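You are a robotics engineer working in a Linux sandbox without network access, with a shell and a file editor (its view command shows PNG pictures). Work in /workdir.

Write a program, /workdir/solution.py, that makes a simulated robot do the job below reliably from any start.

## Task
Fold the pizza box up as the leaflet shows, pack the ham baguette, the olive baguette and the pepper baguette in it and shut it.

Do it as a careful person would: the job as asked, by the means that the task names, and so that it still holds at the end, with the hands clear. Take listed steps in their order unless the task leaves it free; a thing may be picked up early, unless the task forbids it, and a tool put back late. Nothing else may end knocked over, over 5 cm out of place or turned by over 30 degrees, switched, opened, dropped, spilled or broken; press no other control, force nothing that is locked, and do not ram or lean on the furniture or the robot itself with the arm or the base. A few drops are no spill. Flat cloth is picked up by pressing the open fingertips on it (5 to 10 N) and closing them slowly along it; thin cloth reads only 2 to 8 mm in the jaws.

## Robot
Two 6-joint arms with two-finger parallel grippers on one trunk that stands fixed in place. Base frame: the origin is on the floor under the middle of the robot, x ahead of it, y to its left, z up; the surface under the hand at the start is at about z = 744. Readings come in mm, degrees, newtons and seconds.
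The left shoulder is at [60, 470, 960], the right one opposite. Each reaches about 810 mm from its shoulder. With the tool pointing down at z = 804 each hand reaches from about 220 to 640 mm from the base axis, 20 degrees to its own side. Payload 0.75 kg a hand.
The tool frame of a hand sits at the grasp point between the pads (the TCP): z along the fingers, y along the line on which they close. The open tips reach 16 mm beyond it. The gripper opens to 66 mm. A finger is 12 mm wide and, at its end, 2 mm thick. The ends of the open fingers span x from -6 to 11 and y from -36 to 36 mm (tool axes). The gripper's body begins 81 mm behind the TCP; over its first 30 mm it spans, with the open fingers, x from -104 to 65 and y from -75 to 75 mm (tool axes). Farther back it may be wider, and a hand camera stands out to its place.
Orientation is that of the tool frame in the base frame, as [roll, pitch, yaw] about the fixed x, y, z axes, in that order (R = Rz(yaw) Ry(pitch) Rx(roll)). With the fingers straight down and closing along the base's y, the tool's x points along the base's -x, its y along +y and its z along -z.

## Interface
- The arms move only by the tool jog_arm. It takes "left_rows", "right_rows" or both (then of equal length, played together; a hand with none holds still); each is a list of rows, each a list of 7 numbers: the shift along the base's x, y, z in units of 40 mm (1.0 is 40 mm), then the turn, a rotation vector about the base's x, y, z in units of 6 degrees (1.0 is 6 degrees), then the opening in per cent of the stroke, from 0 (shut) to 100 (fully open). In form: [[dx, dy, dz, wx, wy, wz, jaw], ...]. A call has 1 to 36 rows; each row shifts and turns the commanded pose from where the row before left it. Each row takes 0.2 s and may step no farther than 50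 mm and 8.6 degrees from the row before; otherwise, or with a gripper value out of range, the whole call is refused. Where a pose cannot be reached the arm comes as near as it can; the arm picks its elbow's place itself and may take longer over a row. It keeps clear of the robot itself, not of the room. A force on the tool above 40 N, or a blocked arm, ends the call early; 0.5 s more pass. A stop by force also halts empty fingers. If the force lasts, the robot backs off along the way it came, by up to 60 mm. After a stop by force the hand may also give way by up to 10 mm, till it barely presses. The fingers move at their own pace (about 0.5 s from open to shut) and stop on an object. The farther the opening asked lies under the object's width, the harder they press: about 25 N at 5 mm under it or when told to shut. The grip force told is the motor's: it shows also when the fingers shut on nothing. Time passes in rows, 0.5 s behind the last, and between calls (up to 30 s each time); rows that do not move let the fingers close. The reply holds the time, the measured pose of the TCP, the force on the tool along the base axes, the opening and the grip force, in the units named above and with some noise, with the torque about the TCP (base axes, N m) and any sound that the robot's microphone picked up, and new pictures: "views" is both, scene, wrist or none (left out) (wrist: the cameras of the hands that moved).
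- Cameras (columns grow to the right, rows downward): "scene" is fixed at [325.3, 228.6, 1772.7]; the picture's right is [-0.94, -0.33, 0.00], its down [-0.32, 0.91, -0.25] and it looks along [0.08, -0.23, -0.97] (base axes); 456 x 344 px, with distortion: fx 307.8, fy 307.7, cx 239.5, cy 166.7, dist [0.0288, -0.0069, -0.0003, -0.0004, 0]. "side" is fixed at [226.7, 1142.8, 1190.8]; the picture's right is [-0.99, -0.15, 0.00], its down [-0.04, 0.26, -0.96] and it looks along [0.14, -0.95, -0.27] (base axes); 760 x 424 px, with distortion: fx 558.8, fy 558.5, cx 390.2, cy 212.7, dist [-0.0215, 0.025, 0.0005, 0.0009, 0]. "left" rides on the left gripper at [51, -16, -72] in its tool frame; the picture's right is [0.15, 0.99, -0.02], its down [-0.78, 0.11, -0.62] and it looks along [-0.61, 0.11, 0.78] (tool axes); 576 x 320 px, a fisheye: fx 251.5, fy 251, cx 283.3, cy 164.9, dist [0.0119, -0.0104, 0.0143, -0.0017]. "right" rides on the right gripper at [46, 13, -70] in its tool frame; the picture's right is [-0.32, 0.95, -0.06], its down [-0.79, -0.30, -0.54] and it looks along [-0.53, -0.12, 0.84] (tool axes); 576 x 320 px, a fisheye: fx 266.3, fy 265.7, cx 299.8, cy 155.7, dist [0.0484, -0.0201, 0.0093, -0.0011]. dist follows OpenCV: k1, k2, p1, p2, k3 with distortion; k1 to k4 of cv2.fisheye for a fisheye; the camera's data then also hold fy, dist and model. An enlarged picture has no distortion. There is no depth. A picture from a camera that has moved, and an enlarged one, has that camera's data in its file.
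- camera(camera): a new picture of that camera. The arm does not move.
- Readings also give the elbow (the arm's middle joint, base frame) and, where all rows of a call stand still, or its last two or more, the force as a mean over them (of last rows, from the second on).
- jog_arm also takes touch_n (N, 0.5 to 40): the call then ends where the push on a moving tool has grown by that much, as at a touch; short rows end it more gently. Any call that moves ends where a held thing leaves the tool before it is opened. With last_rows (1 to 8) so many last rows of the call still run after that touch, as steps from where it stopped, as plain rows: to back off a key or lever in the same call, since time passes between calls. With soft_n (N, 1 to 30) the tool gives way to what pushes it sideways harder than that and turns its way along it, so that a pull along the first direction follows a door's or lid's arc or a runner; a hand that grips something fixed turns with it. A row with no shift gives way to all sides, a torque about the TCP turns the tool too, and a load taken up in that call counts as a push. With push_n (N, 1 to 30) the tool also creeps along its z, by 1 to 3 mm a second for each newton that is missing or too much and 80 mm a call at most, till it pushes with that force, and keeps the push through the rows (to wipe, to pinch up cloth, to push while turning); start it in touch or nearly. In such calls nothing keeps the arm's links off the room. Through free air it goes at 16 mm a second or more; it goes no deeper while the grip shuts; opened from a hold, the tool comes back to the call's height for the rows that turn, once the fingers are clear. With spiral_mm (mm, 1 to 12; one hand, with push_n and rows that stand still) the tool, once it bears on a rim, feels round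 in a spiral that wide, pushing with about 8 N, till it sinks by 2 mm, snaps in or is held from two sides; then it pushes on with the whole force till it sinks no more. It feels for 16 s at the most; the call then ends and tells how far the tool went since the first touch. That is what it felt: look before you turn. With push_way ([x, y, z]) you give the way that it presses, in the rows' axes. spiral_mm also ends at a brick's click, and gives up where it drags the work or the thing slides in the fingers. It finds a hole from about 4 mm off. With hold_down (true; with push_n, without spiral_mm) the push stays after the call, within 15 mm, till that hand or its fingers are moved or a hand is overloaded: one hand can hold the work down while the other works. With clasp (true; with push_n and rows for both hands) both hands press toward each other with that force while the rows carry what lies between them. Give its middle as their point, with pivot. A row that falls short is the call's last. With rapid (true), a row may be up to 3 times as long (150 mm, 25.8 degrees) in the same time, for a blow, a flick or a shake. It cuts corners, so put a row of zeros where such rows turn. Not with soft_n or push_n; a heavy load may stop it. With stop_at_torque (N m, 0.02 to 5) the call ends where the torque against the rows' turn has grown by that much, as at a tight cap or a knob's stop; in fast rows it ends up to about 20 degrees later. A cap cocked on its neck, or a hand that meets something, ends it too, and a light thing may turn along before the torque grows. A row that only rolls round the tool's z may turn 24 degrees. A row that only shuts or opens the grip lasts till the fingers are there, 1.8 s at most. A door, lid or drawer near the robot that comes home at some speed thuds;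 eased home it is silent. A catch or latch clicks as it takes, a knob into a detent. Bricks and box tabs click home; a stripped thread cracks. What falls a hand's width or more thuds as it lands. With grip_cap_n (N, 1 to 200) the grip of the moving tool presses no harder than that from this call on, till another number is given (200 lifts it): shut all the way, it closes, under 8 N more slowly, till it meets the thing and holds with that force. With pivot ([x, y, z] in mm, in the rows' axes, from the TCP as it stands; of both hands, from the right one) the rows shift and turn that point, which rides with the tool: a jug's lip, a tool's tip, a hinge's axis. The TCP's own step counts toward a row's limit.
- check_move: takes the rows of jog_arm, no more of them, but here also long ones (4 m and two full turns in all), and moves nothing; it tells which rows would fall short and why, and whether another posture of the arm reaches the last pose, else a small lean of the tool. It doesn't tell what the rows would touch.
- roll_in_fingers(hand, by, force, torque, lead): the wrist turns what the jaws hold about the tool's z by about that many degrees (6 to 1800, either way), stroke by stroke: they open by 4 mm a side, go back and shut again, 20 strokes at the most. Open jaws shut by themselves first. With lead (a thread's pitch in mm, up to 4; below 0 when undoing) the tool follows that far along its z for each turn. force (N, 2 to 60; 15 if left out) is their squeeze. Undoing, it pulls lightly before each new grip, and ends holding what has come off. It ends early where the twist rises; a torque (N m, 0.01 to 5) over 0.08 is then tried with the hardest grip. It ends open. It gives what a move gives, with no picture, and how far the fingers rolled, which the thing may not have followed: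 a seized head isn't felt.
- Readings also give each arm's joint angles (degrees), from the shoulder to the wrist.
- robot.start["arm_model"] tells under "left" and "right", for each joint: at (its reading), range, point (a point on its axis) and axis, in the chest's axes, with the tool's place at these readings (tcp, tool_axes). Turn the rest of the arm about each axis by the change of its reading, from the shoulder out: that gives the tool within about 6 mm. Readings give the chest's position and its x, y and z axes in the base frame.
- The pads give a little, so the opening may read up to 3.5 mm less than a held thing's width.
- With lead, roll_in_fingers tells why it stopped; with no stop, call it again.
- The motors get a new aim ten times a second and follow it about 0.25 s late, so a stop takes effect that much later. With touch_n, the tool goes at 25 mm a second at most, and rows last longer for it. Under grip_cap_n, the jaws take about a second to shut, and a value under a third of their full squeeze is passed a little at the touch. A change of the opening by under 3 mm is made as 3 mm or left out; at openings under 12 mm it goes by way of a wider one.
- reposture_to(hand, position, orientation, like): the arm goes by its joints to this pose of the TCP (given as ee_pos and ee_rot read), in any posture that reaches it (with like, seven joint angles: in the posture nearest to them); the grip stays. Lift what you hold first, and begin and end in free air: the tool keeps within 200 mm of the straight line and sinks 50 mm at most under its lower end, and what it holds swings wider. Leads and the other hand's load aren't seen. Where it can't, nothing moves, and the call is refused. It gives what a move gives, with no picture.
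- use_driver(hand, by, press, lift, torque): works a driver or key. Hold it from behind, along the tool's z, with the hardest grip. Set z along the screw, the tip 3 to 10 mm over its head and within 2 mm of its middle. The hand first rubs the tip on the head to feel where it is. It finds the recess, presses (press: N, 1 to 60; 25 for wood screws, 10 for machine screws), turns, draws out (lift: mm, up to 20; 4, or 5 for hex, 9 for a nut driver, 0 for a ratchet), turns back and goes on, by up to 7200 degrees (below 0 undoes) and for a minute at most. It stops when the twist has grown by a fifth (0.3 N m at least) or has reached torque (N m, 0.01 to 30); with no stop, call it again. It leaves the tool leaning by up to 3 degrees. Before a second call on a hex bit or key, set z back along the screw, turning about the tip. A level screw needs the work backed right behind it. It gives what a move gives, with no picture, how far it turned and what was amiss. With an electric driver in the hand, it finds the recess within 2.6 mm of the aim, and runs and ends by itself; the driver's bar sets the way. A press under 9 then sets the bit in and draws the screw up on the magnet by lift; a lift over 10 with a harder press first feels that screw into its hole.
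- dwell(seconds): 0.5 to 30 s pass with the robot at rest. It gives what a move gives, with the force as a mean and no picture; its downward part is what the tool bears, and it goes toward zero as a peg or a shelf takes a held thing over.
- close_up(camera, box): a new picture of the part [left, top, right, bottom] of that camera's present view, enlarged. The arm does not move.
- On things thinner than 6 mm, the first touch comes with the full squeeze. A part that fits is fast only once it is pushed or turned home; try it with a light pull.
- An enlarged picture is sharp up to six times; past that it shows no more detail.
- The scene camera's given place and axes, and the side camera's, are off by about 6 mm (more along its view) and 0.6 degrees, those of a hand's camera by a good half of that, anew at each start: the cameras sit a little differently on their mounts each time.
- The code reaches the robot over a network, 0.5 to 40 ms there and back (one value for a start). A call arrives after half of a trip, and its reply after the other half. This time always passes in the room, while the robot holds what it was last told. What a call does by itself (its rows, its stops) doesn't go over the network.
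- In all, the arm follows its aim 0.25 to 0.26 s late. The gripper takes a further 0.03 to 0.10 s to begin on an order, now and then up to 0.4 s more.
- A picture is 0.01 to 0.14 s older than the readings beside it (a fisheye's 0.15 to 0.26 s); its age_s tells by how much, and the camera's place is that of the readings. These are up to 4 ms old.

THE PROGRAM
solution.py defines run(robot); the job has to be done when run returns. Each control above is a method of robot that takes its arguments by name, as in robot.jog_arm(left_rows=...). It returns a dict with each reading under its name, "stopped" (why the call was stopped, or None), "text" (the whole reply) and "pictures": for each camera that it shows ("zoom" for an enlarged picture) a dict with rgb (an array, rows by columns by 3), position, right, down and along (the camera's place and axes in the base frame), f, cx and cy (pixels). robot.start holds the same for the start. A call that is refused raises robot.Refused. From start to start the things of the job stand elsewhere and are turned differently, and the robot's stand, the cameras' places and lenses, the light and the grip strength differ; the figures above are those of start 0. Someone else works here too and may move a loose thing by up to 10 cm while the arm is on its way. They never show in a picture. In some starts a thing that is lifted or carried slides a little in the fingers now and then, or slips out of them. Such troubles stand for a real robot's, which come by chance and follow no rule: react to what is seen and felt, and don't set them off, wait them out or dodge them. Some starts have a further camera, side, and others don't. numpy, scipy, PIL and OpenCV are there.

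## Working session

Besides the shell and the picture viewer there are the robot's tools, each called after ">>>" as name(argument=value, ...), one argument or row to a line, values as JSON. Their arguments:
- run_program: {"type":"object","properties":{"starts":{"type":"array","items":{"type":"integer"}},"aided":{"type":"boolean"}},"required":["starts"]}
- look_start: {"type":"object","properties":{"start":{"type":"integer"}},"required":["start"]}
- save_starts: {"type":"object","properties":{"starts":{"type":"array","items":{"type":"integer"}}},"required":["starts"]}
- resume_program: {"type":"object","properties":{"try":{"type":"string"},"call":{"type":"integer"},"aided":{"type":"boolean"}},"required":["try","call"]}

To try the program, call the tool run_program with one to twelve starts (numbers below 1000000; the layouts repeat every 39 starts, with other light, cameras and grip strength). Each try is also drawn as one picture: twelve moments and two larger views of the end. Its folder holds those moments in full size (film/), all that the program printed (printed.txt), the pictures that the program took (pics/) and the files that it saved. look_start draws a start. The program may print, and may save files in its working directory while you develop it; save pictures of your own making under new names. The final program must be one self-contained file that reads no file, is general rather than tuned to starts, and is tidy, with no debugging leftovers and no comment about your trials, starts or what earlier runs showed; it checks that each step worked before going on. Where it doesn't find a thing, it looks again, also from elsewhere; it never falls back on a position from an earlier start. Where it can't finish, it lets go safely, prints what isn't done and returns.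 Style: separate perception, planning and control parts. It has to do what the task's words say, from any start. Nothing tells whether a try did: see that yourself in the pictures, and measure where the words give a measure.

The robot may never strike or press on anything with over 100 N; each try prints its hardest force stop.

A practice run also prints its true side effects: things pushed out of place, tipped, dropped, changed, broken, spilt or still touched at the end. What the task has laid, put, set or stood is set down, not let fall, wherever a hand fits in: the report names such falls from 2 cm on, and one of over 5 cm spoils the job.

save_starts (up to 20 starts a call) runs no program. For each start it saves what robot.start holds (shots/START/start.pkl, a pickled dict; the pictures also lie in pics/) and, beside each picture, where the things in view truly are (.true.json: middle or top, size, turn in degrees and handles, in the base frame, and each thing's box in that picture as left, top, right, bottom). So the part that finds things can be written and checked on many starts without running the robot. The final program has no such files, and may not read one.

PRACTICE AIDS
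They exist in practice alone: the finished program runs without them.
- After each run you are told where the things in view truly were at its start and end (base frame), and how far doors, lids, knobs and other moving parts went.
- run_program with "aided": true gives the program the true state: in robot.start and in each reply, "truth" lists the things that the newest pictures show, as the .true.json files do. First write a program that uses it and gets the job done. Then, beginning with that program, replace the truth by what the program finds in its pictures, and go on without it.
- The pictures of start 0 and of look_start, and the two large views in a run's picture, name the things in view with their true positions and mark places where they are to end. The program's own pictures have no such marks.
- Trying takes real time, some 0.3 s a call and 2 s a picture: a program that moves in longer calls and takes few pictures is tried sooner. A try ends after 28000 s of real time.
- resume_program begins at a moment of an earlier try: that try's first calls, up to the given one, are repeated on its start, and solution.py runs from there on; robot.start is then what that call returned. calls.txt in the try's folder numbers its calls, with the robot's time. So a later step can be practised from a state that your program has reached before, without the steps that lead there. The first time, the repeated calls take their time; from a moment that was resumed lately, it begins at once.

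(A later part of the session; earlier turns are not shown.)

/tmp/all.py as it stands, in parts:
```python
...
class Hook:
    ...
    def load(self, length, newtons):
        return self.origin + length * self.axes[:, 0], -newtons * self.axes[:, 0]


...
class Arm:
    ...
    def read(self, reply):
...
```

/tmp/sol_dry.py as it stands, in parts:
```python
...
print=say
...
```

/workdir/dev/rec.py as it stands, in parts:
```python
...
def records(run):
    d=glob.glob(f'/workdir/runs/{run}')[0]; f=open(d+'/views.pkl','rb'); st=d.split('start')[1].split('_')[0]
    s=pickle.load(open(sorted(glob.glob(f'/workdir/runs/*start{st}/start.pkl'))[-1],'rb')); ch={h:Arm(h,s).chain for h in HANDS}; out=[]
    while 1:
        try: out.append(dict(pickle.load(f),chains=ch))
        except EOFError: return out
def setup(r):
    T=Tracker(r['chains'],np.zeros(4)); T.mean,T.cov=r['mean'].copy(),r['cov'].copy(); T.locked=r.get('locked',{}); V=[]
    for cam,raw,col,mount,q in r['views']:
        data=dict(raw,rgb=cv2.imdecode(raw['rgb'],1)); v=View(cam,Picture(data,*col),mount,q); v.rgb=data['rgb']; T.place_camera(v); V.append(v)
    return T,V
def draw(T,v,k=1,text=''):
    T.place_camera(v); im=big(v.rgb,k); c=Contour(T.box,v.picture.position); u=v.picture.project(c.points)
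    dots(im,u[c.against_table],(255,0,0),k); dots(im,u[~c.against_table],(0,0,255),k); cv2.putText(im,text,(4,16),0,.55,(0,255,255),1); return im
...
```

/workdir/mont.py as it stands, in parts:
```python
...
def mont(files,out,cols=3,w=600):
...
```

```bash
cd /workdir && cat dev/dbg.py dev/e20.py dev/e21.py dev/rec.py dev/foldtest.py mk sum dry dryall dev/dry.py part show; ls runs | tail -12; ls runs/052_start12 | head -30
```

```text
import pickle
np.set_printoptions(precision=1,suppress=True,linewidth=170)
LOG=[];EXTRA={};OUT=open('out.txt','w')
import builtins
def say(*a): builtins.print(*a,file=OUT,flush=True)
_call=Rig.call
def _logged(self,control,**kw):
    r=_call(self,control,**kw); self.last=r
    for t in r.get('truth',[]):
        EXTRA[t['name']]=t
        if t['name'][10:] in NAMES: TF[NAMES[t['name'][10:]]]=t['now']
    LOG.append(dict({k:v for k,v in r.items() if k!='pictures'},job=jobstate(),name=control,kw=kw,TF=dict(TF),extra=dict(EXTRA),st={h:dict(q=a.q,q_read=a.q_read,q_aim=a.q_aim,sense=a.sense,travel=a.travel,sent=a.sent,gap=a.gap,mean=a.servo.mean.copy(),cov=a.servo.cov.copy(),zero=a.zero_error,push=a.push.copy(),pose=a.pose,aim=(a.aim.tip,a.aim.rot)) for h,a in self.arms.items()}))
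    ex=[l for l in r['text'].split('\n') if l and not l.startswith(('left_','right_','chest','time','truth')) and 'joints allow' not in l and l!='taken' and 'stops so far' not in l and 'of its own' not in l or 'sound' in l or 'heard' in l]
    if ex: say('  #',len(LOG),ex)
    return r
Rig.call=_logged
def savelog(): LOG.append(dict(LOG[-1],job=jobstate(),st={h:dict(LOG[-1]['st'][h],zero=a.zero_error) for h,a in JOB[0].rig.arms.items()})); pickle.dump(LOG,open('log.pkl','wb'))
def _proj(p,X):
    d=np.asarray(X,float)-p['position']; return np.array([p['f']*(d@p['right'])/(d@p['along'])+p['cx'],p['f']*(d@p['down'])/(d@p['along'])+p['cy']]),d@p['along']
SHORT={'right side':'Rs','left side':'Ls','right front ear':'Rfe','left front ear':'Lfe','right back ear':'Rbe','left back ear':'Lbe','front wall':'fw','wall top':'wt','inner wall':'iw','back wall':'bw','lid':'lid','left lid wing':'Lw','right lid wing':'Rw','lid flap':'flap'}
def tstate(r):
    t={x['name']:x for x in r.get('truth',[])}; b=t.get('pizza box',{})
    return (f"box {b['centre'][0]:.0f},{b['centre'][1]:.0f},{wrap(b['yaw']-180):.0f} "+(f"t{b['tilt']} " if b['tilt'] else '') if b else '')+' '.join(f"{s}={t['pizza box '+n]['now']:.3g}" for n,s in SHORT.items() if 'pizza box '+n in t and abs(t['pizza box '+n]['now'])>.5)
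def keep(p,name):
    cv2.imwrite(f's_{len(LOG):03d}_{name}.png',p['rgb'][:,:,::-1]); pickle.dump({k:v for k,v in p.items() if k!='rgb'},open(f's_{len(LOG):03d}_{name}.pkl','wb'))
def snap(rig,name,at,size=250,cam='side',arm=None):
    if not hasattr(rig,'_c'): rig._c=dict(rig.robot.start['pictures'])
    if cam in HANDS: r=rig.call('camera',camera=cam); keep(r['pictures'][cam],name)
    else:
        if cam not in rig._c: rig._c[cam]=rig.call('camera',camera=cam)['pictures'][cam]
        p=rig._c[cam]; u,z=_proj(p,at); H,W=p['rgb'].shape[:2]; w=min(W/2,size/2*p['f']/z); h=w*H/W
        u=np.clip(u,[w,h],[W-w,H-h])
        r=rig.call('close_up',camera=cam,box=[int(u[0]-w),int(u[1]-h),int(u[0]+w),int(u[1]+h)]); keep(r['pictures']['zoom'],name)
    say(len(LOG),name,tstate(r),*([] if arm is None else ['| err',arm.pose[0]-arm.aim.tip,'F',arm.force,'w',arm.width]))
NAMES={'right side':'near','left side':'far','right front ear':'near front ear','left front ear':'far front ear','right back ear':'near back ear','left back ear':'far back ear','front wall':'front','wall top':'rim','inner wall':'inner','back wall':'back','lid':'lid','left lid wing':'far wing','right lid wing':'near wing','lid flap':'flap'}
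TF=dict.fromkeys(PANELS,0.)
def truebox(r):
    t={x['name']:x for x in r['truth']}; b=t['pizza box']; seen={m:t['pizza box '+n] for n,m in NAMES.items() if 'pizza box '+n in t}
    TF.update({m:v['now'] for m,v in seen.items()})
    z=(sum(b['foot_top_z'])+b['centre'][2])/3-1.6
    def ok(m):
        p=PANELS[m][0]; return p=='base' or p in seen and ok(p)
    f=lambda x:np.concatenate([x[:2]-b['centre'][:2],[wrap(x[2]-b['yaw']+180)]]+[(Box([*x[:2],z],x[2],TF).place(m,PANELS[m][1])-v['pivot'])[:2] for m,v in seen.items() if ok(m)])
    x=least_squares(f,[*b['centre'][:2],wrap(b['yaw']-180)]).x; return Box([*x[:2],z],x[2],TF)
def tbox(rig):
    b=truebox(rig.last); return b.origin,b.yaw
PREV={}
def delta(r):
    o=[]
    for w in tstate(r).replace('box ','box=').split():
        k,_,v=w.partition('=')
        if k=='box' or not v: ch=PREV.get(k)!=v
        else: ch=abs(float(PREV.get(k,0))-float(v))>1.5; w=f'{k}={float(v):.0f}'
        if ch: PREV[k]=v; o.append(w)
    return ' '.join(o)
def tell(rig,name,arm):
    say(len(LOG),name,delta(rig.last),'|',' '.join(f'{v:.0f}' for v in (arm.pose[0]-arm.aim.tip)@JOB[0].box.rot),f'w{arm.width:.0f} g{rig.last.get(arm.name+"_gripper_force",0):.0f} p{np.linalg.norm(arm.push):.0f}')
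def ang(rig,s):
    t={x['name']:x for x in rig.last.get('truth',[])}
    for n,k in SHORT.items():
        if k==s and 'pizza box '+n in t: return t['pizza box '+n]['now']
    return np.nan
RESUME=None
_init=Rig.__init__
def _resumed(self,robot):
    self.last=robot.start
    if RESUME is None: return _init(self,robot)
    robot.start.setdefault('arm_model',RESUME['arm_model']); _init(self,robot); LOG.extend([None]*RESUME['n']); TF.update(RESUME['TF']); EXTRA.update(RESUME['extra']); self._c=RESUME['cams']
    for h,a in self.arms.items():
        s=RESUME['st'][h]; a.q_aim,a.sense,a.sent,a.gap,a.servo.mean,a.servo.cov,a.zero_error=[s[k] for k in('q_aim','sense','sent','gap','mean','cov','zero')]; a.push=s.get('push',np.zeros(3))
Rig.__init__=_resumed

import time
_wh=Planner.with_holder
def _wh2(self,strokes,*a,**k):
    t=time.process_time(); p=_wh(self,strokes,*a,**k)
    say(f' plan {strokes[0].touches[0]} P={len(self.places)} {time.process_time()-t:.1f}s',*([None] if p.box is None else [f'{p.cost:.1f}',p.box.origin[:2].round(),round(p.box.yaw),p.hands[0],f'sc{p.strokes[0].cost:.1f}',p.strokes[0].keys[1].tip[:2].round(),'hold',p.strokes[1].keys[0].tip[:2],p.strokes[1].keys[0].rot[:2,2]])); return p
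Planner.with_holder=_wh2
SNAP=set()
def _note(self,key,arm):
    tell(self.rig,(key.mark or 'end')+f" t{self.rig.last.get('time',0):.0f}",arm)
    if key.mark in SNAP: snap(self.rig,key.mark,arm.pose[0],300)
Job.note=_note

JOB=[]
def jobstate():
    if not JOB: return None
    j=JOB[0]; e=j.eyes; t=e.tracker
    return pickle.dumps(dict(colours=e.colours,mounts=e.mounts,tray=e.tray,unsure=e.unsure,tr=t and (t.mean,t.cov,t.locked),room=j.room and [vars(b) for b in (*j.room.blocks,j.room.table)],clicks=j.rig.clicks,rest={k:v for k,v in vars(j).items() if k not in('rig','eyes','room')}))
def mkblock(d):
    b=Block.__new__(Block); vars(b).update(d); return b
_ji=Job.__init__
def _ji2(self,robot):
    if RESUME: robot.start['pictures']=RESUME['cams']
    _ji(self,robot); JOB.append(self); EXTRA.update({t['name']:t for t in robot.start.get('truth',[])})
    if RESUME:
        s=pickle.loads(RESUME['job']); e=self.eyes; e.colours,e.mounts=s['colours'],s['mounts']; e.tracker=Tracker(self.rig.chains,np.zeros(4)); e.tracker.mean,e.tracker.cov,e.tracker.locked=(*s['tr'],LOCKED)[:3]; e.tray=s.get('tray'); e.unsure=s.get('unsure',())
        bl=[mkblock(d) for d in s['room']]; self.room=Room(bl[:2],bl[2:-1],bl[-1]); vars(self).update(s['rest']); self.rig.clicks=s['clicks']
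    else: pickle.dump(robot.start,open('start.pkl','wb'))
Job.__init__=_ji2
VIEWS=open('views.pkl','wb')
_view=Eyes.view
def _view2(self,camera,data):
    v=_view(self,camera,data); v.raw=dict(data,rgb=cv2.imencode('.png',data['rgb'])[1]); v.colours=self.colours[camera]; return v
Eyes.view=_view2
def record(eyes,views,**more):
    t=eyes.tracker
    pickle.dump(dict(n=len(LOG),locked=t.locked,unsure=eyes.unsure,mean=t.mean.copy(),cov=t.cov.copy(),TF=dict(TF),extra=dict(EXTRA),views=[(v.camera,v.raw,v.colours,v.mount,v.joints) for v in views],**more),VIEWS); VIEWS.flush()
_fit=Tracker.fit
def _fit2(self,views,*a,**k):
    r=_fit(self,views,*a,**k); self.told=' '.join(f'{v.camera[0]}{m.sum()}/{len(m)}' for v,m in zip(views,r[0])); return r
Tracker.fit=_fit2
def versus(job):
    if 'pizza box' not in {t['name'] for t in job.rig.last.get('truth',[])}: return ''
    tb=truebox(job.rig.last); b=job.box
    return 'd '+' '.join(f'{v:.0f}' for v in (*(b.origin-tb.origin),b.yaw-tb.yaw))+' '+' '.join(f'{n}:{b.folds[n]:.0f}/{TF[n]:.0f}' for n in PANELS if abs(b.folds[n]-TF[n])>3)
# tracing only: the job itself uses no truth
print=say
_up=Eyes.update
def _up2(self,views):
    record(self,views); ok=_up(self,views); say(len(LOG),'see',ok,self.tracker.told,versus(JOB[0])); return ok
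Eyes.update=_up2
_ff=find_fold
def find_fold(box,pictures,name):
    a,m=_ff(box,pictures,name); say(f'  fold {name}: {a:.0f} ({m:.0f}) true {TF[name]:.0f}'); return a,m
def off(p,n): return (f'{p[0]-EXTRA[n]["centre"][0]:.0f},{p[1]-EXTRA[n]["centre"][1]:.0f},{wrap(p[3]-EXTRA[n]["yaw"],180):.0f}' if n in EXTRA else f'@{p[0]:.0f},{p[1]:.0f},{p[3]:.0f}')
_fr=Eyes.find_room
def _fr2(self,e):
    t=time.process_time(); r=_fr(self,e)
    say(len(LOG),f'room {time.process_time()-t:.0f}s',*([None] if not r else [off(r[0],'leaflet'),off(r[1][0],'baking tray'),f'{r[1][1][0]:.0f}',*(n[0]+off(p,n+' baguette') for n,p in r[2].items())])); return r
Eyes.find_room=_fr2
_fl=Eyes.find_loaf
def _fl2(self,h,l):
    r=_fl(self,h,l); say(len(LOG),'loaf',None if r is None else r-l); return r
Eyes.find_loaf=_fl2
def timed(name):
    f=getattr(Planner,name)
    def g(self,*a):
        t=time.process_time(); p=f(self,*a)
        say(f' plan {name} P={len(self.places)} {time.process_time()-t:.1f}s',*([None] if p.box is None else [f'{p.cost:.1f}',p.box.origin[:2].round(),round(p.box.yaw),p.hands[0],*(f'sc{s.cost:.1f}' for s in p.strokes)])); return p
    setattr(Planner,name,g)
timed('for_packing'); timed('in_turn')
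_ach=Job.achieve
def _ach2(self,name,*a):
    say('==',len(LOG),name); _ach(self,name,*a)
Job.achieve=_ach2
_run=run
def run(robot):
    try: _run(robot)
    finally: savelog()
Job.note=lambda self,key,arm: (key.mark in('crease','set','tabs','over') or key.step==5 and not key.mark) and _note(self,key,arm)
_st=Job.steps
def _st2(self):
    self.surveyed=True; self.packed=set(); self.loaves={}; self.look_round(); return _st(self)[-4:]
Job.steps=_st2
def _n2(self,key,arm):
    _note(self,key,arm)
    if key.step==5 and not key.mark or key.mark in('over','set'): snap(self.rig,key.mark,arm.pose[0],300)
Job.note=_n2
exec(open('/workdir/dev/load.py').read())
def records(run):
    d=glob.glob(f'/workdir/runs/{run}')[0]; f=open(d+'/views.pkl','rb'); st=d.split('start')[1].split('_')[0]
    s=pickle.load(open(sorted(glob.glob(f'/workdir/runs/*start{st}/start.pkl'))[-1],'rb')); ch={h:Arm(h,s).chain for h in HANDS}; out=[]
    while 1:
        try: out.append(dict(pickle.load(f),chains=ch))
        except EOFError: return out
def setup(r):
    T=Tracker(r['chains'],np.zeros(4)); T.mean,T.cov=r['mean'].copy(),r['cov'].copy(); T.locked=r.get('locked',{}); V=[]
    for cam,raw,col,mount,q in r['views']:
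        data=dict(raw,rgb=cv2.imdecode(raw['rgb'],1)); v=View(cam,Picture(data,*col),mount,q); v.rgb=data['rgb']; T.place_camera(v); V.append(v)
    return T,V
def draw(T,v,k=1,text=''):
    T.place_camera(v); im=big(v.rgb,k); c=Contour(T.box,v.picture.position); u=v.picture.project(c.points)
    dots(im,u[c.against_table],(255,0,0),k); dots(im,u[~c.against_table],(0,0,255),k); cv2.putText(im,text,(4,16),0,.55,(0,255,255),1); return im
def state(run,n):
    L=pickle.load(open(glob.glob(f'/workdir/runs/{run}')[0]+'/log.pkl','rb')); s=pickle.loads(L[n]['job']); T=Tracker(None,np.zeros(4)); T.mean=s['tr'][0]; bl=[]
    for d in s['room']: b=Block.__new__(Block); vars(b).update(d); bl.append(b)
    return T.box,Room(bl[:2],bl[2:-1],bl[-1]),L
CH={h:Chain([60,470 if h=='left' else -470,960]) for h in HANDS}
exec(open('/workdir/dev/rec.py').read())
for run in sys.argv[1:]:
  R=records(run); prev=R[0]['TF']; t0=time.time(); out=[]
  for r in R:
    ch=[n for n in PANELS if abs(r['TF'][n]-prev[n])>12]; old,prev=prev,r['TF']
    if ch:
        T,V=setup(r); moved=MOVED_BY[:,[PANEL_NAMES.index(n) for n in ch]].any(1)
        for n in np.array(PANEL_NAMES)[moved]: T.assume_fold(n,prev[n]+12 if prev[n]-old[n]>20 and 'inner' not in ch else old[n] if 'inner' not in ch else prev[n],3)
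        T.fit(V,~moved); [T.place_camera(v) for v in V]
        for n in np.array(PANEL_NAMES)[moved]:
            a,m=find_fold(T.box,[v.picture for v in V],n); T.assume_fold(n,a,3); out.append(f"{''.join(w[:2] for w in n.split())} {prev[n]:.0f}{a-prev[n]:+.0f} ({m:.0f})")
        out.append('|')
  print(run,*out,round(time.time()-t0))
#!/bin/bash
cd /workdir; cat src/[a-y]_*.py dev/dbg.py > solution.py
[ -n "$RES" ] && python3 dev/res.py $RES >> solution.py
cat "$@" >> solution.py; python3 -m py_compile solution.py
#!/usr/bin/env python3
# compact summary of runs: steps, troubles, stops, fold misreadings
import sys,glob,re
for d in sorted(sum((glob.glob(f'/workdir/runs/{a}') for a in sys.argv[1:]),[])):
    out=[]; last=''
    for l in open(d+'/out.txt'):
        l=l.strip(); s=None
        if l.startswith('=='): w=l.split(); step=f'\n  [{w[1]} {" ".join(x for x in w[2:] if x not in("the","in","baguette"))}]'
        elif l.startswith('Trouble'): s='!'+l.split(': ',1)[1][:44]
        elif l.startswith('Not done'): s='NOT DONE '+l[l.index('('):][:70]
        elif l.startswith('The box'): s='DONE'; step=''
        elif m:=re.match(r'fold (.*): (\S+) \((\S+)\) true (\S+)',l):
            if float(m[3])>3.5 and abs(float(m[2])-float(m[4]))>9: s=f'{m[1]} {m[2]}/{m[4]}({m[3]})'
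        elif m:=re.match(r'# (\d+) .*stopped in row (\d+) \((.).*?: (.{8})',l):
            if 'held' not in l: s=f'#{m[1]}{m[3]} {m[4]}'
        elif m:=re.match(r'(\d+) see False (\S+)',l): s=f'{m[1]}:{m[2]}'
        elif 'room' in l and l.endswith('None'): s='noroom'
        if s and s!=last: out.append(step+' '+s); step=''; last=s
    print(d.split('/')[-1]+';'.join(out))
./py dev/dry.py ${S:-12} 2>&1 | tail -${T:-8} | grep -v "^ *[~^]*$"
#!/bin/bash
# dry runs on many layouts, two at a time
cd /workdir; cp solution.py /tmp/sol_dry.py; mkdir -p /tmp/dry
echo ${@:-$(seq 0 38)} | tr ' ' '\n' | SOL=/tmp/sol_dry.py OMP_NUM_THREADS=1 OPENBLAS_NUM_THREADS=1 PYTHONPATH=/workdir:$PYTHONPATH xargs -P2 -I{} sh -c 'python3 dev/dry.py {} > /tmp/dry/{}.txt 2>&1'
for i in ${@:-$(seq 0 38)}; do echo "$i: $(grep '^ plan' /tmp/dry/$i.txt | grep -v 'P=1 ' | awk '{for(k=1;k<=NF;k++) if($k~/^P=/){printf "%s:%s ",$(k-1),$(k+2)}}')| $(grep -h 'TROUBLE\|Error\|Not done' /tmp/dry/$i.txt | tail -1) $(tail -1 /tmp/dry/$i.txt | cut -d' ' -f6-)"; done
# kinematic dry run of solution.py with perception stubbed: catches reach errors and typos
import sys,os,pickle,numpy as np,time
from dev.u import start,truth,boxpose
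n=int(sys.argv[1]) if len(sys.argv)>1 else 12
os.makedirs(f'/tmp/dry/{n}',exist_ok=True); src=open(os.environ.get('SOL','/workdir/solution.py')).read(); os.chdir(f'/tmp/dry/{n}')
exec(compile(src,'/workdir/solution.py','exec'))
T=[0]; TR=truth(n%39)
for k,v in pickle.load(open('/workdir/dev/rooms.pkl','rb'))[n%39].items(): TR.setdefault(k,v)
EXTRA.update(TR); O,A=boxpose(TR); O=O-1.6*UP
class Fake:
    class Refused(Exception): pass
    def __init__(s): s.start=start(n%39)
    def __getattr__(s,k):
        def f(**kw):
            T[0]+=kw.get('seconds',0)+(k=='jog_arm')*(.5+.2*len(kw.get('left_rows',kw.get('right_rows',[]))))
            return dict(text='',time=T[0],stopped=None,pictures=dict(PICS,zoom=PICS['scene']))
        return f
PICS=start(n%39)['pictures']
_play=Rig.play
def play(self,paths,**kw):
    kw.pop('free',None); _play(self,paths,**kw)
    for a in paths: a.q_read=a.q_aim.copy(); a.width=44 if kw.get('grip_cap_n')==GENTLE_GRIP or kw.get('carrying') else a.gap
Rig.play=play
MAX={}
_rk=Job.run_keys
def rk(self,w,keys,*a):
    _rk(self,w,keys,*a)
    for k in keys:
        for p,v in k.folds.items(): MAX[p]=max(MAX.get(p,0),v)
    TF.update({p:90 if p in('front','rim','inner') and 'inner' in MAX else 35 if p=='back' else -1 if p=='lid' else .57*v for p,v in MAX.items()})
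    if 'inner' in MAX: TF.update({p:89 for p in('far','near','far front ear','near front ear')})
Job.run_keys=rk; Job.note=lambda *a:None
def upd(self,views,*a,**k):
    self.tracker.assume_folds(SHUT if MAX.get('lid',0)>85 else TF)
    return True
def fb(self):
    self.tracker=self.tracker or Tracker(self.rig.chains,[*O,np.degrees(A)]); return True
P4=lambda k,z:vec(*TR[k]['centre'][:2],O[2]+z,TR[k]['yaw'])
Eyes.update=upd; Eyes.find_box=fb; Eyes.learn_colours=lambda *a:None; Eyes.take=Eyes.close_up=lambda s,*a:s.rig.call('camera') and None
Eyes.find_room=lambda s,e:(P4('leaflet',0),(P4('baking tray',0),vec(*TR['baking tray']['size'][:2],28)),{k:vec(*JOB[0].box.at(0,SLOTS[k],16),JOB[0].box.yaw) if k in JOB[0].packed else P4(k+' baguette',16) for k in SLOTS})
Eyes.find_folds=lambda s,v,n:list(PANELS); Eyes.find_loaf=lambda s,h,l:l
_st=Job.seat_tabs
def st(self,*a): self.rig.clicks=2; _st(self,*a)
Job.seat_tabs=st
def snap(*a,**k): pass
def savelog(): pass
def jobstate(): pass
if os.path.exists('/workdir/dev/dry_more.py'): exec(open('/workdir/dev/dry_more.py').read())
try: run(Fake())
finally: builtins.print(open('out.txt').read(),end='')
builtins.print('dry end',n,len(LOG),'calls',round(T[0]),'s; cpu',round(time.process_time()))
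#!/bin/bash
./show $1 | grep -v "stops so far[^,]*, the hardest at [0-9]* N'\]$" | awk -v a=$2 -v b=$3 '{n=($1=="#"||$1=="==")?$2:$1; if(n+0>0)c=n+0; if(c>=a&&c<=b)print}' | cut -c1-${4:-120}
#!/bin/bash
cat /workdir/runs/$1/out.txt | tr -s ' ' | sed 's/\.0\([], ]\)/\1/g; s/; the commanded pose is now the measured one//; s/ (the readings are from after the stop)//; s/-0 /0 /g; s/see True //'
048_start12
049_start12
050_start0
050_start12
050_start21
051_start21
052_start0
052_start12
052_start34
052_start37
052_start4
052_start8
calls.txt
film
film.png
log.pkl
out.txt
pics
printed.txt
solution.py
start.pkl
views.pkl
```

```bash
cd /workdir && ./sum '052*'; ./show 052_start12 | cut -c1-150 | tail -45
```

```text
052_start0
  [50 raising sides] #60r the forc; !stopped in row 2 (right hand): the force on ; #121l the forc; !stopped in row 3 (left hand): the force on t; near front ear 2/-14(4);
  [202 raising front wall] front 39/28(31); rim 1/22(33);
  [308 raising back wall] lid -14/10(45); far wing -13/0(35); near wing -18/0(5);
  [334 turning wings] lid -14/5(35); flap -14/-1(8); far wing -14/0(34); lid -6/9(57);
  [380 creasing wings] near wing 90/148(23); far wing 90/155(15);
  [421 turning flap] far wing 92/155(18);
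  [464 packing olive] !the jaws have missed it;
  [504 shutting box] flap 70/86(8); near wing 78/88(4); DONE
052_start12
  [0 finding things] 6:l12/15;
  [52 raising sides] near 78/90(5);
  [129 turning front ears] near front ear 64/74(5);
  [172 raising front wall] front 38/25(39); rim 1/26(40);
  [283 raising back wall] far wing 109/0(13); near wing -28/0(4); lid 118/-1(8); 313:s33/94;
  [313 turning wings] 315:s72/137; 317:s73/137; back 93/34(16); lid 107/-1(16); near wing 94/0(4); !the hands find no room;
  [323 turning flap] NOT DONE (it does not come right).
052_start34
  [0 finding things] 6:l0/0;
  [170 raising front wall] front 40/24(9); rim 0/25(17);
  [239 turning back ears] !a pose is out of reach; NOT DONE (a pose is out of reach).
052_start37
  [356 raising back wall] lid 152/10(8); 382:s22/101;
  [382 turning wings] 384:s47/128; 386:s48/129; back 107/35(17); 386:s71/161; 388:s46/129; 390:s47/129; back 107/35(16); 390:s70/161; 392:s49/129; 394:s48/129; back 107/35(16); 394:s70/161; !the box, the leaflet and the three baguettes; 396:s49/130; 398:s47/128; back 107/35(17); 398:s69/161; 400:s47/129; 402:s47/129; back 107/35(17); 402:s70/161; 404:s49/129; 406:s48/130; back 107/35(16); 406:s70/161; NOT DONE (the box, the leaflet and the three baguettes are not all in sight).
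052_start4
  [150 turning front ears] #199r the forc; !stopped in row 5 (right hand): the force on ;
  [237 locking front wall] 266:s62/139; !the box is not as it was; 269:s79/172; front 93/49(4); inner 87/4(4); 290:s114/169; !the box is not as it was; #302l the forc; !stopped in row 7 (left hand): the force on t; front 95/48(6); rim 91/7(4); #318l the forc; !stopped in row 7 (left hand): the force on t; front 95/48(6); rim 91/7(4); #334l the forc; !stopped in row 7 (left hand): the force on t; front 95/48(6); rim 91/7(4); inner 87/4(4); #350l the forc; !stopped in row 7 (left hand): the force on t; front 95/48(4); NOT DONE (it does not come right).
052_start8
  [51 raising sides] near 77/87(10);
  [170 raising front wall] front 39/28(24); rim 0/20(28);
  [201 locking front wall] #221l the forc; !stopped in row 9 (left hand): the force on t; front 30/19(15); rim 0/20(18); #237l the forc; !stopped in row 7 (left hand): the force on t; front 30/20(15); rim 1/20(5); #253l the forc; !stopped in row 7 (left hand): the force on t; rim 5/20(7); #269l the forc; !stopped in row 7 (left hand): the force on t; rim 8/20(9); #285l the forc; !stopped in row 7 (left hand): the force on t; rim 7/20(9); #301l the forc; !stopped in row 8 (left hand): the force on t; rim 5/20(9); NOT DONE (it does not come right).
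 plan lid P=2322 0.5s None
Trouble in turning the flap in: the hands find no room
329 s117/155 d 1 1 -1 0 back:95/34 lid:106/-1 flap:5/0 far wing:109/0 near wing:97/0
331 room 2s 1,2,0 -3,-4,1 171 h-2,1,0 o-2,2,-2 p-2,2,-0
 plan lid P=1 0.0s None
333 s116/153 d 1 1 -1 0 back:95/34 lid:106/-1 flap:5/0 far wing:109/0 near wing:97/0
335 room 2s -1,0,-2 -3,-4,1 171 h-2,1,0 o-2,2,-2 p-1,1,0
 plan lid P=1164 0.2s None
 plan lid P=2484 0.5s None
Trouble in turning the flap in: the hands find no room
337 s115/152 d 1 1 -1 0 back:95/34 lid:106/-1 flap:5/0 far wing:109/0 near wing:97/0
339 room 2s 1,2,0 -3,-4,1 171 h-2,1,0 o-2,2,-2 p-2,1,0
 plan lid P=1 0.0s None
341 s114/151 d 1 1 -1 0 back:95/34 lid:105/-1 flap:5/0 far wing:109/0 near wing:97/0
343 room 2s 1,2,0 -3,-4,1 171 h-2,2,0 o-2,2,-2 p-1,2,0
 plan lid P=1166 0.3s None
 plan lid P=2480 0.6s None
Trouble in turning the flap in: the hands find no room
345 s116/152 d 1 1 -1 0 back:96/34 lid:105/-1 flap:5/0 far wing:109/0 near wing:97/0
347 room 2s 0,2,-1 -3,-4,1 171 h-2,2,0 o-2,2,-2 p-1,2,0
 plan lid P=1 0.0s None
349 s117/151 d 1 1 -1 0 back:96/34 lid:105/-1 flap:5/0 far wing:109/0 near wing:97/0
351 room 2s -1,0,-2 -3,-4,1 171 h-2,1,0 o-2,2,-2 p-1,2,0
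 plan lid P=1160 0.3s None
 plan lid P=2471 0.6s None
Trouble in turning the flap in: the hands find no room
353 s117/151 d 1 1 -1 0 back:96/34 lid:105/-1 flap:5/0 far wing:109/0 near wing:98/0
355 room 2s -2,-0,-2 -3,-4,1 171 h-2,2,0 o-2,2,-2 p-1,2,0
 plan lid P=1 0.0s None
357 s115/148 d 1 1 -1 0 back:96/34 lid:105/-1 flap:5/0 far wing:109/0 near wing:98/0
359 room 2s -1,2,-1 -3,-4,1 171 h-2,1,0 o-2,2,-2 p-1,1,1
 plan lid P=1155 0.3s None
 plan lid P=2459 0.5s None
Trouble in turning the flap in: the hands find no room
361 s116/149 d 1 1 -1 0 back:97/34 lid:105/-1 flap:5/0 far wing:109/0 near wing:98/0
363 room 2s 0,2,-1 -3,-4,1 171 h-2,2,0 o-2,2,-2 p-1,2,0
 plan lid P=1 0.0s None
365 s114/149 d 1 1 -1 0 back:97/34 lid:105/-1 flap:5/0 far wing:109/0 near wing:98/0
367 room 2s 0,1,-1 -3,-4,1 171 h-2,2,0 o-2,2,-2 p-1,2,0
 plan lid P=1153 0.2s None
 plan lid P=2465 0.5s None
Trouble in turning the flap in: the hands find no room
369 s115/149 d 1 1 -1 0 back:97/34 lid:105/-1 flap:5/0 far wing:109/0 near wing:98/0
371 room 2s -0,2,-1 -3,-4,1 171 h-2,2,0 o-2,2,-2 p-1,2,0
Not done: turning the flap in, packing the ham baguette, packing the olive baguette, packing the pepper baguette, shutting the box (it does not come r
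```

```bash
cd /workdir && ./part 052_start4 230 305 170; cat dev/load.py dev/why.py; cat > /tmp/a.py <<'E'
exec(open('/workdir/dev/rec.py').read())
R=records('052_start4'); ims=[]
for r in R:
    if r['n'] in (266,290):
        T,V=setup(r); print(r['n'],r['unsure'],{k:round(v) for k,v in r['TF'].items() if abs(v)>1})
        ims+= [cv2.resize(draw(T,v,1,str(r['n'])),(520,340)) for v in V]
mont(ims,3)
E
./py /tmp/a.py
```

```text
237 s144/154 l81/87 r30/43 d 4 -3 -3 0 front:45/38 far back ear:-0/-36
 fold front: 38 (15) true 38
 fold rim: 1 (17) true 1
 fold inner: 0 (19) true 1
 fold far front ear: 88 (0) true 78
 fold near front ear: 67 (2) true 72
237 s181/197 l106/117 r32/43 d 4 -3 -3 0 far back ear:-0/-36
== 237 locking the front wall
 plan front P=1 0.1s 2 [ 346. -124.] 1 left sc0 [-15. 211.] hold [-91.5 -60. ] [0. 0.]
242 s176/198 l53/67 r77/92 d 4 -2 -3 0 far back ear:-0/-36
247 crease t495 box=343,-130,-2 Rs=90 Ls=82 Rfe=88 Lfe=82 fw=56 wt=6 iw=2 | -4 6 -12 w23 g3 p16
254 tabs t507 box=342,-129,-1 Lfe=89 fw=86 iw=-2 | 1 -1 4 w2 g22 p0
266 see False s62/139 l0/0 d 5 34 -3 1 front:90/57 rim:90/8 inner:90/4 far front ear:76/82 far back ear:-0/-36 near:78/85 near front ear:72/85
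Trouble in locking the front wall: the box is not as it was
269 see False s79/172 d 5 36 -3 1 front:90/49 rim:90/7 inner:90/4 far front ear:76/80 far back ear:-0/-36 near:78/85 near front ear:72/83
271 s162/174 d 5 -3 -3 -1 front:90/49 rim:90/7 inner:90/4 far:85/82 far front ear:76/80 far back ear:-0/-36 near front ear:72/83
273 room 2s -1,-7,-2 12,1,-1 151 h6,-3,-1 o6,-2,0 p5,-3,-0
277 s166/176 l0/0 r0/0 d 5 -3 -3 -1 front:90/49 rim:90/7 inner:90/4 far front ear:76/80 far back ear:-0/-36 near front ear:72/83
 fold front: 93 (4) true 49
 fold rim: 87 (1) true 7
 fold inner: 87 (4) true 4
 fold far front ear: 96 (1) true 80
 fold near front ear: 100 (2) true 83
277 s175/230 l0/0 r0/0 d 4 -3 -3 0 front:93/49 rim:90/7 inner:87/4 far front ear:76/80 far back ear:-0/-36 near front ear:72/83
 plan front P=1 0.1s 3.6 [ 345. -162.] 0 left sc0.9 [-15. 121.] hold [ 91.5 -60. ] [0. 0.]
279 s175/229 d 4 -3 -3 0 front:93/49 rim:90/7 inner:87/4 far front ear:76/80 far back ear:-0/-36 near front ear:72/83
281 room 2s 0,-8,-2 12,1,-1 151 h6,-3,-1 o6,-2,0 p5,-3,-0
 plan front P=186 1.7s 2.5 [ 333. -114.] 0 left sc0 [ 15. 118.] hold [ 91.5 -60. ] [0. 0.3]
285 s132/176 r69/80 d 4 -3 -3 -1 front:93/49 rim:90/7 inner:87/4 far front ear:76/80 far back ear:-0/-36 near front ear:72/83
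290 see False s114/169 r83/104 d 4 -2 -3 -1 front:93/48 rim:90/7 inner:87/4 far:83/90 far front ear:76/87 far back ear:-0/-36 near front ear:72/82
Trouble in locking the front wall: the box is not as it was
293 s170/224 d 3 -3 -3 0 front:94/48 rim:90/7 inner:87/4 far front ear:76/87 far back ear:-0/-36 near front ear:72/82
295 room 2s -2,-6,-3 10,0,-1 151 h6,-3,-1 o6,-2,0 p5,-3,-0
 plan front P=1 0.1s 1.2 [ 332. -115.] 1 left sc0 [ 15. 118.] hold [ 91.5 -60. ] [0. 0.3]
300 s128/153 r28/38 d 4 -3 -3 0 front:94/48 rim:90/7 inner:87/4 far front ear:76/87 far back ear:-0/-36 near front ear:72/82
 # 302 ['stops so far: 2, the hardest at 40 N', 'stopped in row 7 (left hand): the force on the tool passed its limit at 40 N']
Trouble in locking the front wall: stopped in row 7 (left hand): the force on the tool passed its limit at 40 N
305 s167/176 d 4 -3 -3 0 front:94/48 rim:90/7 inner:87/4 far front ear:76/87 far back ear:-0/-36 near front ear:72/82
import glob,time
from dev.u import *
exec(compile(''.join(open(f).read() for f in sorted(glob.glob('/workdir/src/[a-y]_*.py'))),'/tmp/all.py','exec'))
open('/tmp/all.py','w').write(''.join(open(f).read() for f in sorted(glob.glob('/workdir/src/[a-y]_*.py'))))
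def dots(im,uv,col,k=1,r=1):
    for u in uv.reshape(-1,2):
        if np.all(np.abs(u)<5000): cv2.circle(im,tuple(int(round(v)) for v in (u+.5)*k-.5),r,col,-1)
def big(rgb,k=2): return cv2.resize(np.ascontiguousarray(rgb[:,:,::-1]),None,fx=k,fy=k,interpolation=cv2.INTER_CUBIC)
exec(open('/workdir/dev/load.py').read())
np.set_printoptions(precision=0)
CH={h:Chain([60,470 if h=='left' else -470,960]) for h in HANDS}
FLAT=dict.fromkeys(PANELS,0.); SIDES=dict(FLAT,far=85,near=85)
TRAYF=dict(FLAT,**{k:89. for k in('far','near',*FRONT)}); EARS=dict(TRAYF,**{'far back ear':87,'near back ear':87}); OPEN=dict(EARS,back=35,flap=51,**{'far wing':92,'near wing':92})
ROOMS=pickle.load(open('/workdir/dev/rooms.pkl','rb'))
def box_of(n,folds=None):
    o,a=boxpose(truth(n)); return Box(o-1.6*UP,np.degrees(a),folds)
def room_of(n):
    t={**ROOMS[n],**truth(n)}; b=box_of(n); P4=lambda k,z=0:vec(*t[k]['centre'][:2],b.origin[2]+z,t[k]['yaw'])
    class E: pass
    j=Job.__new__(Job); j.eyes=E(); j.eyes.tracker=Tracker(CH,[*b.origin,b.yaw]); j.on_table=[]
    j.furnish(P4('leaflet'),(P4('baking tray'),vec(*t['baking tray']['size'][:2],28)),{k:P4(k+' baguette',16) for k in SLOTS}); j.room.loaves=j.loaves; return j.room
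def why(box,room,hand,strokes,show=None):
    P=Planner(CH,room,box); rows=[]
    for i,s in enumerate(strokes):
        tips,rots,gaps=s.poses(); q=CH[hand].solve(P.everywhere(tips)[0],box.rot@rots); pts=hand_points(tips,rots,gaps)
        sf=np.array([P.surface(k.folds) for k in s.keys]); card=np.where(sf[...,2]>CARD,hand_distance(sf,tips,rots,gaps,spared_points(s.touches)),999).min(1)
        w=box.origin+pts@box.rot.T
        rows.append((min(np.nan_to_num(np.minimum(q-JOINT_LOW,JOINT_HIGH-q),nan=-99).min(),room.clearance(w).min()-5,card.min()-3),i,np.c_[q,tips,gaps,card,pts[:,8:,2].min(1),room.clearance(w).min(1),room.inset(w[:,:4]).min(1)],posture_cost(q),P.cost(hand,s)))
    r=max(rows,key=lambda r:r[0]) if show is None else rows[show]
    print('variant',r[1],'margin',round(r[0]),r[3],r[4],'| q, tip, gap, card, floor, room, inset'); print(np.nan_to_num(r[2],nan=999).round().astype(int))
def costmap(make,folds,yaw=0,room=None,xs=range(280,481,25),ys=range(100,-251,-35),z=742,holds=hold_strokes):
    room=room or Room([PLATFORM],hull_block(rectangle(vec(4000,4000,0)))); st=make(Box(np.zeros(3),0,folds)); print('yaw',yaw,'y:',*ys)
    for x in xs:
        ps=[Planner(CH,room,Box(vec(x,y,z),yaw,folds)).with_holder(st,holds) for y in ys]
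        print(x,*[f'{p.cost:4.1f}{p.hands[0][0]}' if p.box else '  -  ' for p in ps])
266 ('front', 'rim', 'inner', 'far front ear', 'near front ear') {'front': 57, 'rim': 8, 'inner': 4, 'far': 82, 'far front ear': 82, 'far back ear': -36, 'near': 85, 'near front ear': 85, 'near back ear': -8}
290 () {'front': 48, 'rim': 7, 'inner': 4, 'far': 90, 'far front ear': 87, 'far back ear': -36, 'near': 85, 'near front ear': 82, 'near back ear': -8}Traceback (most recent call last):
  File "/tmp/a.py", line 7, in <module>
    mont(ims,3)
    ~~~~^^^^^^^
  File "/workdir/mont.py", line 12, in mont
    cv2.imwrite(out,np.vstack([np.hstack(ims[r:r+cols]) for r in range(0,len(ims),cols)]))
    ~~~~~~~~~~~^^^^^^^^^^^^^^^^^^^^^^^^^^^^^^^^^^^^^^^^^^^^^^^^^^^^^^^^^^^^^^^^^^^^^^^^^^^
cv2.error: OpenCV(4.12.0) :-1: error: (-5:Bad argument) in function 'imwrite'
> Overload resolution failed:
>  - Expected 'filename' to be a str or path-like object
>  - Expected 'filename' to be a str or path-like object
```

```bash
cd /workdir && cat mont.py dev/tr.py | head -40; ./py dev/tr.py 052_start4 243 266 front rim inner; sed -i 's/mont(ims,3)/mont(ims,cols=3)/' /tmp/a.py; ./py /tmp/a.py >/dev/null
```

```text
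import sys,cv2,numpy as np
def mont(files,out,cols=3,w=600):
    ims=[]
    for f in files:
        im=cv2.imread(f) if isinstance(f,str) else f
        im=cv2.resize(im,(w,int(im.shape[0]*w/im.shape[1])),interpolation=cv2.INTER_CUBIC if w>im.shape[1] else cv2.INTER_AREA)
        if isinstance(f,str): cv2.putText(im,f.split('/')[-1],(4,14),0,0.45,(0,255,255),1)
        ims.append(im)
    h=max(i.shape[0] for i in ims)
    ims=[np.pad(i,((0,h-i.shape[0]),(0,0),(0,0))) for i in ims]
    while len(ims)%cols: ims.append(ims[0]*0)
    cv2.imwrite(out,np.vstack([np.hstack(ims[r:r+cols]) for r in range(0,len(ims),cols)]))
if __name__=='__main__':
    mont(sys.argv[4:],sys.argv[1],int(sys.argv[2]),int(sys.argv[3]))
# trace: run first last panels...
import sys,pickle,glob,numpy as np
d=glob.glob(f'/workdir/runs/{sys.argv[1]}')[0]; L=pickle.load(open(d+'/log.pkl','rb')); P=sys.argv[4:]; print('n call',*P)
for n in range(int(sys.argv[2]),min(int(sys.argv[3]),len(L))+1):
    e=L[n-1]
    if e is None or e['name'] not in('jog_arm','dwell'): continue
    b=e['extra'].get('pizza box'); a=np.radians(b['yaw']-180); R=np.array([[np.cos(a),-np.sin(a),0],[np.sin(a),np.cos(a),0],[0,0,1]])
    o=[n,e['name'][0]+str(len(e['kw'].get('left_rows',e['kw'].get('right_rows',[])))),*[f"{e['TF'][p.replace('_',' ')]:.0f}" for p in P]]
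    for h,s in e['st'].items():
        if s['push'][2]>-20 and h+'_rows' in e['kw']: o+=['|',h[0],'at',*((s['pose'][0]-b['centre'])@R).round().astype(int),'e',*((s['pose'][0]-s['aim'][0])@R).round().astype(int),f"w{e[h+'_grip_width']:.0f}/{s['gap']:.0f} g{e[h+'_gripper_force']:.0f} p",*(s['push']@R).round().astype(int)]
    print(*o,'STOP' if e['stopped'] else '')
n call front rim inner
243 j11 33 1 1 | r at -88 -63 12 e -1 -1 0 w2/0 g21 p 0 0 -12 
244 j28 38 6 2 | l at -21 122 53 e -2 -1 2 w66/66 g0 p 0 -4 -1 | r at -87 -62 11 e -1 -5 -2 w2/0 g21 p 0 4 -12 
245 j5 51 6 2 | l at -21 105 38 e -4 4 -7 w41/40 g0 p 0 -4 -7 | r at -86 -63 11 e -1 -5 -2 w2/0 g21 p 0 4 -12 
246 j1 55 6 2 | l at -22 105 31 e -5 7 -13 w25/25 g0 p 0 -2 -12 | r at -86 -63 11 e -1 -5 -2 w2/0 g21 p 0 2 -12 
247 j1 56 6 2 | l at -21 104 28 e -4 6 -12 w23/23 g3 p 0 0 -16 | r at -86 -63 11 e 0 -5 -2 w2/0 g21 p 0 0 -12 
248 d0 55 6 2 
249 j3 54 6 2 | l at -18 95 24 e -3 6 -10 w40/39 g0 p 0 1 -7 | r at -87 -61 10 e -1 -5 -2 w2/0 g21 p 0 -1 -12 
250 j2 55 7 3 | l at -16 97 17 e -1 8 -10 w35/35 g1 p 0 4 -7 | r at -87 -61 10 e -1 -5 -2 w2/0 g21 p 0 -4 -12 
251 j2 63 7 3 | l at -15 98 16 e 0 7 -6 w28/28 g0 p 0 4 -3 | r at -87 -61 10 e -1 -5 -2 w2/0 g21 p 0 -4 -12 
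252 j3 74 8 3 | l at -14 99 17 e 1 5 -3 w22/21 g1 p 0 3 -1 | r at -87 -61 10 e -1 -5 -2 w2/0 g21 p 0 -3 -12 
253 j3 77 8 4 | l at -12 92 9 e 3 2 3 w26/27 g1 p 0 0 0 | r at -87 -61 10 e -1 -5 -2 w2/0 g20 p 0 0 -12 
254 j2 86 -0 -2 | l at -13 97 9 e 1 -1 4 w2/0 g22 p 0 0 0 | r at -87 -62 11 e -1 -5 -2 w2/0 g21 p 0 0 -12 
255 j10 84 3 0 | l at -13 98 10 e 1 0 4 w3/0 g10 p 0 0 -8 | r at -87 -62 11 e -2 -5 -2 w2/0 g11 p 0 0 -12 
256 j10 88 4 1 | l at -12 97 10 e -1 0 4 w3/0 g8 p 0 0 -8 | r at -87 -62 10 e -2 -5 -2 w2/0 g9 p 0 0 -12 
257 j10 88 4 1 | l at -12 97 9 e -1 -1 4 w4/0 g6 p 0 0 -8 | r at -87 -62 10 e -2 -5 -2 w2/0 g8 p 0 0 -12 
258 j10 84 4 1 | l at -12 98 9 e -1 0 3 w4/0 g7 p 0 0 -8 | r at -88 -62 10 e -2 -5 -2 w2/0 g8 p 0 0 -12 
259 j11 89 4 2 | l at -12 97 9 e -1 -1 4 w4/0 g7 p 0 0 -8 | r at -88 -62 10 e -2 -5 -3 w3/0 g7 p 0 0 -12 
260 j2 76 8 4 | l at -11 98 9 e 0 0 3 w16/16 g0 p 0 0 0 | r at -88 -62 10 e -2 -5 -3 w2/0 g21 p 0 0 -12 
261 j7 74 8 4 | l at -10 99 77 e 2 1 1 w30/30 g1 p 0 0 0 | r at -88 -62 10 e -2 -5 -3 w2/0 g21 p 0 0 -12 
262 j8 57 8 4 | r at -86 -28 61 e 0 0 0 w36/36 g0 p 0 0 0 
263 d0 57 8 4 Traceback (most recent call last):
  File "/tmp/a.py", line 7, in <module>
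    mont(ims,cols=3)
    ~~~~^^^^^^^^^^^^
TypeError: mont() missing 1 required positional argument: 'out'
```

```bash
cd /workdir && cat > /tmp/a.py <<'E'
import pickle,glob
for d in sorted(glob.glob('/workdir/runs/052*')):
    L=pickle.load(open(d+'/log.pkl','rb'))
    for ear in ('far back ear','near back ear','far front ear','near front ear'):
        side=ear.split()[0]
        tr=[(i+1,round(e['TF'][side]),round(e['TF'][ear])) for i,e in enumerate(L)]
        ch=[t for t,p in zip(tr[1:],tr) if abs(t[2]-p[2])>6 and min(t[2],p[2])<-6]
        if ch: print(d[-7:],ear,ch[:5])
E
python3 /tmp/a.py; grep -h "plan \(far\|near\) P=1 " runs/052_start{4,12,37,8}/out.txt | cut -c1-130
```

```text
_start0 far back ear [(88, 142, -15), (92, 86, -12), (300, 89, 120)]
_start0 near back ear [(146, 142, -13), (147, 145, -23), (153, 87, -14), (276, 89, 117)]
_start0 far front ear [(88, 142, -15), (92, 86, -12), (194, 85, 109)]
_start0 near front ear [(146, 142, -13), (147, 145, -23), (153, 87, -14), (166, 85, 126)]
start12 far back ear [(117, 139, -7), (123, 147, -28), (124, 87, -12), (275, 89, 123)]
start12 near back ear [(79, 142, -12), (80, 145, -22), (86, 152, -50), (87, 90, -23), (246, 89, 132)]
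start12 far front ear [(117, 139, -7), (123, 147, -28), (124, 87, -12), (137, 85, 126)]
start12 near front ear [(79, 142, -12), (80, 145, -22), (86, 152, -50), (87, 90, -23), (165, 85, 128)]
start34 far back ear [(64, 140, -8), (65, 142, -16), (71, 87, -15), (251, 89, 132)]
start34 near back ear [(105, 142, -14), (106, 146, -24), (109, 86, -15), (280, 89, 68)]
start34 far front ear [(64, 140, -8), (65, 142, -16), (71, 87, -15), (163, 86, 131)]
start34 near front ear [(105, 142, -14), (106, 146, -24), (109, 86, -15), (122, 84, 121)]
start37 far back ear [(65, 140, -9), (66, 143, -19), (71, 158, -70), (72, 93, -37), (319, 89, 101)]
start37 near back ear [(165, 142, -13), (166, 145, -24), (169, 150, -40), (170, 88, -19), (348, 89, 124)]
start37 far front ear [(65, 140, -9), (66, 143, -19), (71, 158, -70), (72, 93, -37), (187, 89, 106)]
start37 near front ear [(165, 142, -13), (166, 145, -24), (169, 150, -40), (170, 88, -19), (224, 87, 114)]
_start4 far back ear [(63, 140, -8), (64, 142, -16), (70, 158, -70), (71, 93, -36)]
_start4 near back ear [(145, 85, -8)]
_start4 far front ear [(63, 140, -8), (64, 142, -17), (70, 158, -70), (71, 93, -36), (171, 85, 111)]
_start4 near front ear [(145, 85, -7), (212, 84, 124)]
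_start8 far back ear [(65, 143, -16), (68, 159, -72), (69, 91, -35)]
_start8 near back ear [(99, 141, -10), (100, 143, -18), (107, 87, -13)]
_start8 far front ear [(65, 143, -16), (68, 159, -72), (69, 91, -35), (133, 85, 104)]
_start8 near front ear [(99, 141, -10), (100, 143, -18), (107, 87, -13), (163, 82, 124)]
 plan near P=1 0.0s None
 plan far P=1 0.5s 0.6 [ 302. -197.] -12 right sc0.0 [114.  37.] hold [-50.  66.] [-0.1 -0.7]
 plan near P=1 0.0s None
 plan near P=1 0.0s None
 plan near P=1 0.0s None
 plan near P=1 0.2s 22.9 [ 379. -267.] -7 right sc0.5 [-113.    1.] hold [ 25. 135.] [ 0.2 -0.6]
 plan near P=1 0.2s 15.2 [ 377. -222.] -3 right sc0.5 [-113.   39.] hold [  0. 135.] [-0.2 -0.6]
 plan near P=1 0.1s None
 plan far P=1 0.0s None
 plan near P=1 0.8s 0.6 [431. -71.] 2 left sc0.0 [-114.   39.] hold [50. 33.] [-0.   0.7]
 plan far P=1 0.0s None
 plan far P=1 0.0s None
 plan far P=1 0.9s 2.4 [366.   2.] 27 left sc0.0 [114.  39.] hold [-50.  33.] [0. 0.]
 plan near P=1 0.0s None
 plan far P=1 0.2s 1.2 [ 343. -235.] -8 right sc0.0 [114.  37.] hold [-25.  66.] [ 0.2 -0.6]
 plan near P=1 0.0s None
 plan near P=1 0.2s 23.2 [ 386. -243.] -11 right sc0.5 [-113.    1.] hold [ 25. 135.] [ 0.2 -0.6]
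 plan near P=1 0.2s 18.4 [ 387. -218.] -5 right sc0.5 [-113.  -37.] hold [25. 96.] [ 0.2 -0.6]
 plan near P=1 0.2s 13.6 [ 390. -222.] -4 right sc0.5 [-113.    1.] hold [25. 96.] [ 0.2 -0.6]
 plan near P=1 0.2s 13.7 [ 392. -225.] -4 right sc0.5 [-113.    1.] hold [25. 96.] [ 0.2 -0.6]
 plan near P=1 0.0s None
 plan far P=1 0.1s 3.1 [ 420. -218.] 0 right sc0.5 [113.  37.] hold [-50.  66.] [ 0.5 -0.5]
 plan near P=1 0.0s None
 plan near P=1 1.0s 3.7 [ 416. -176.] -18 left sc0.0 [-114.   76.] hold [50. 66.] [0. 0.]
```

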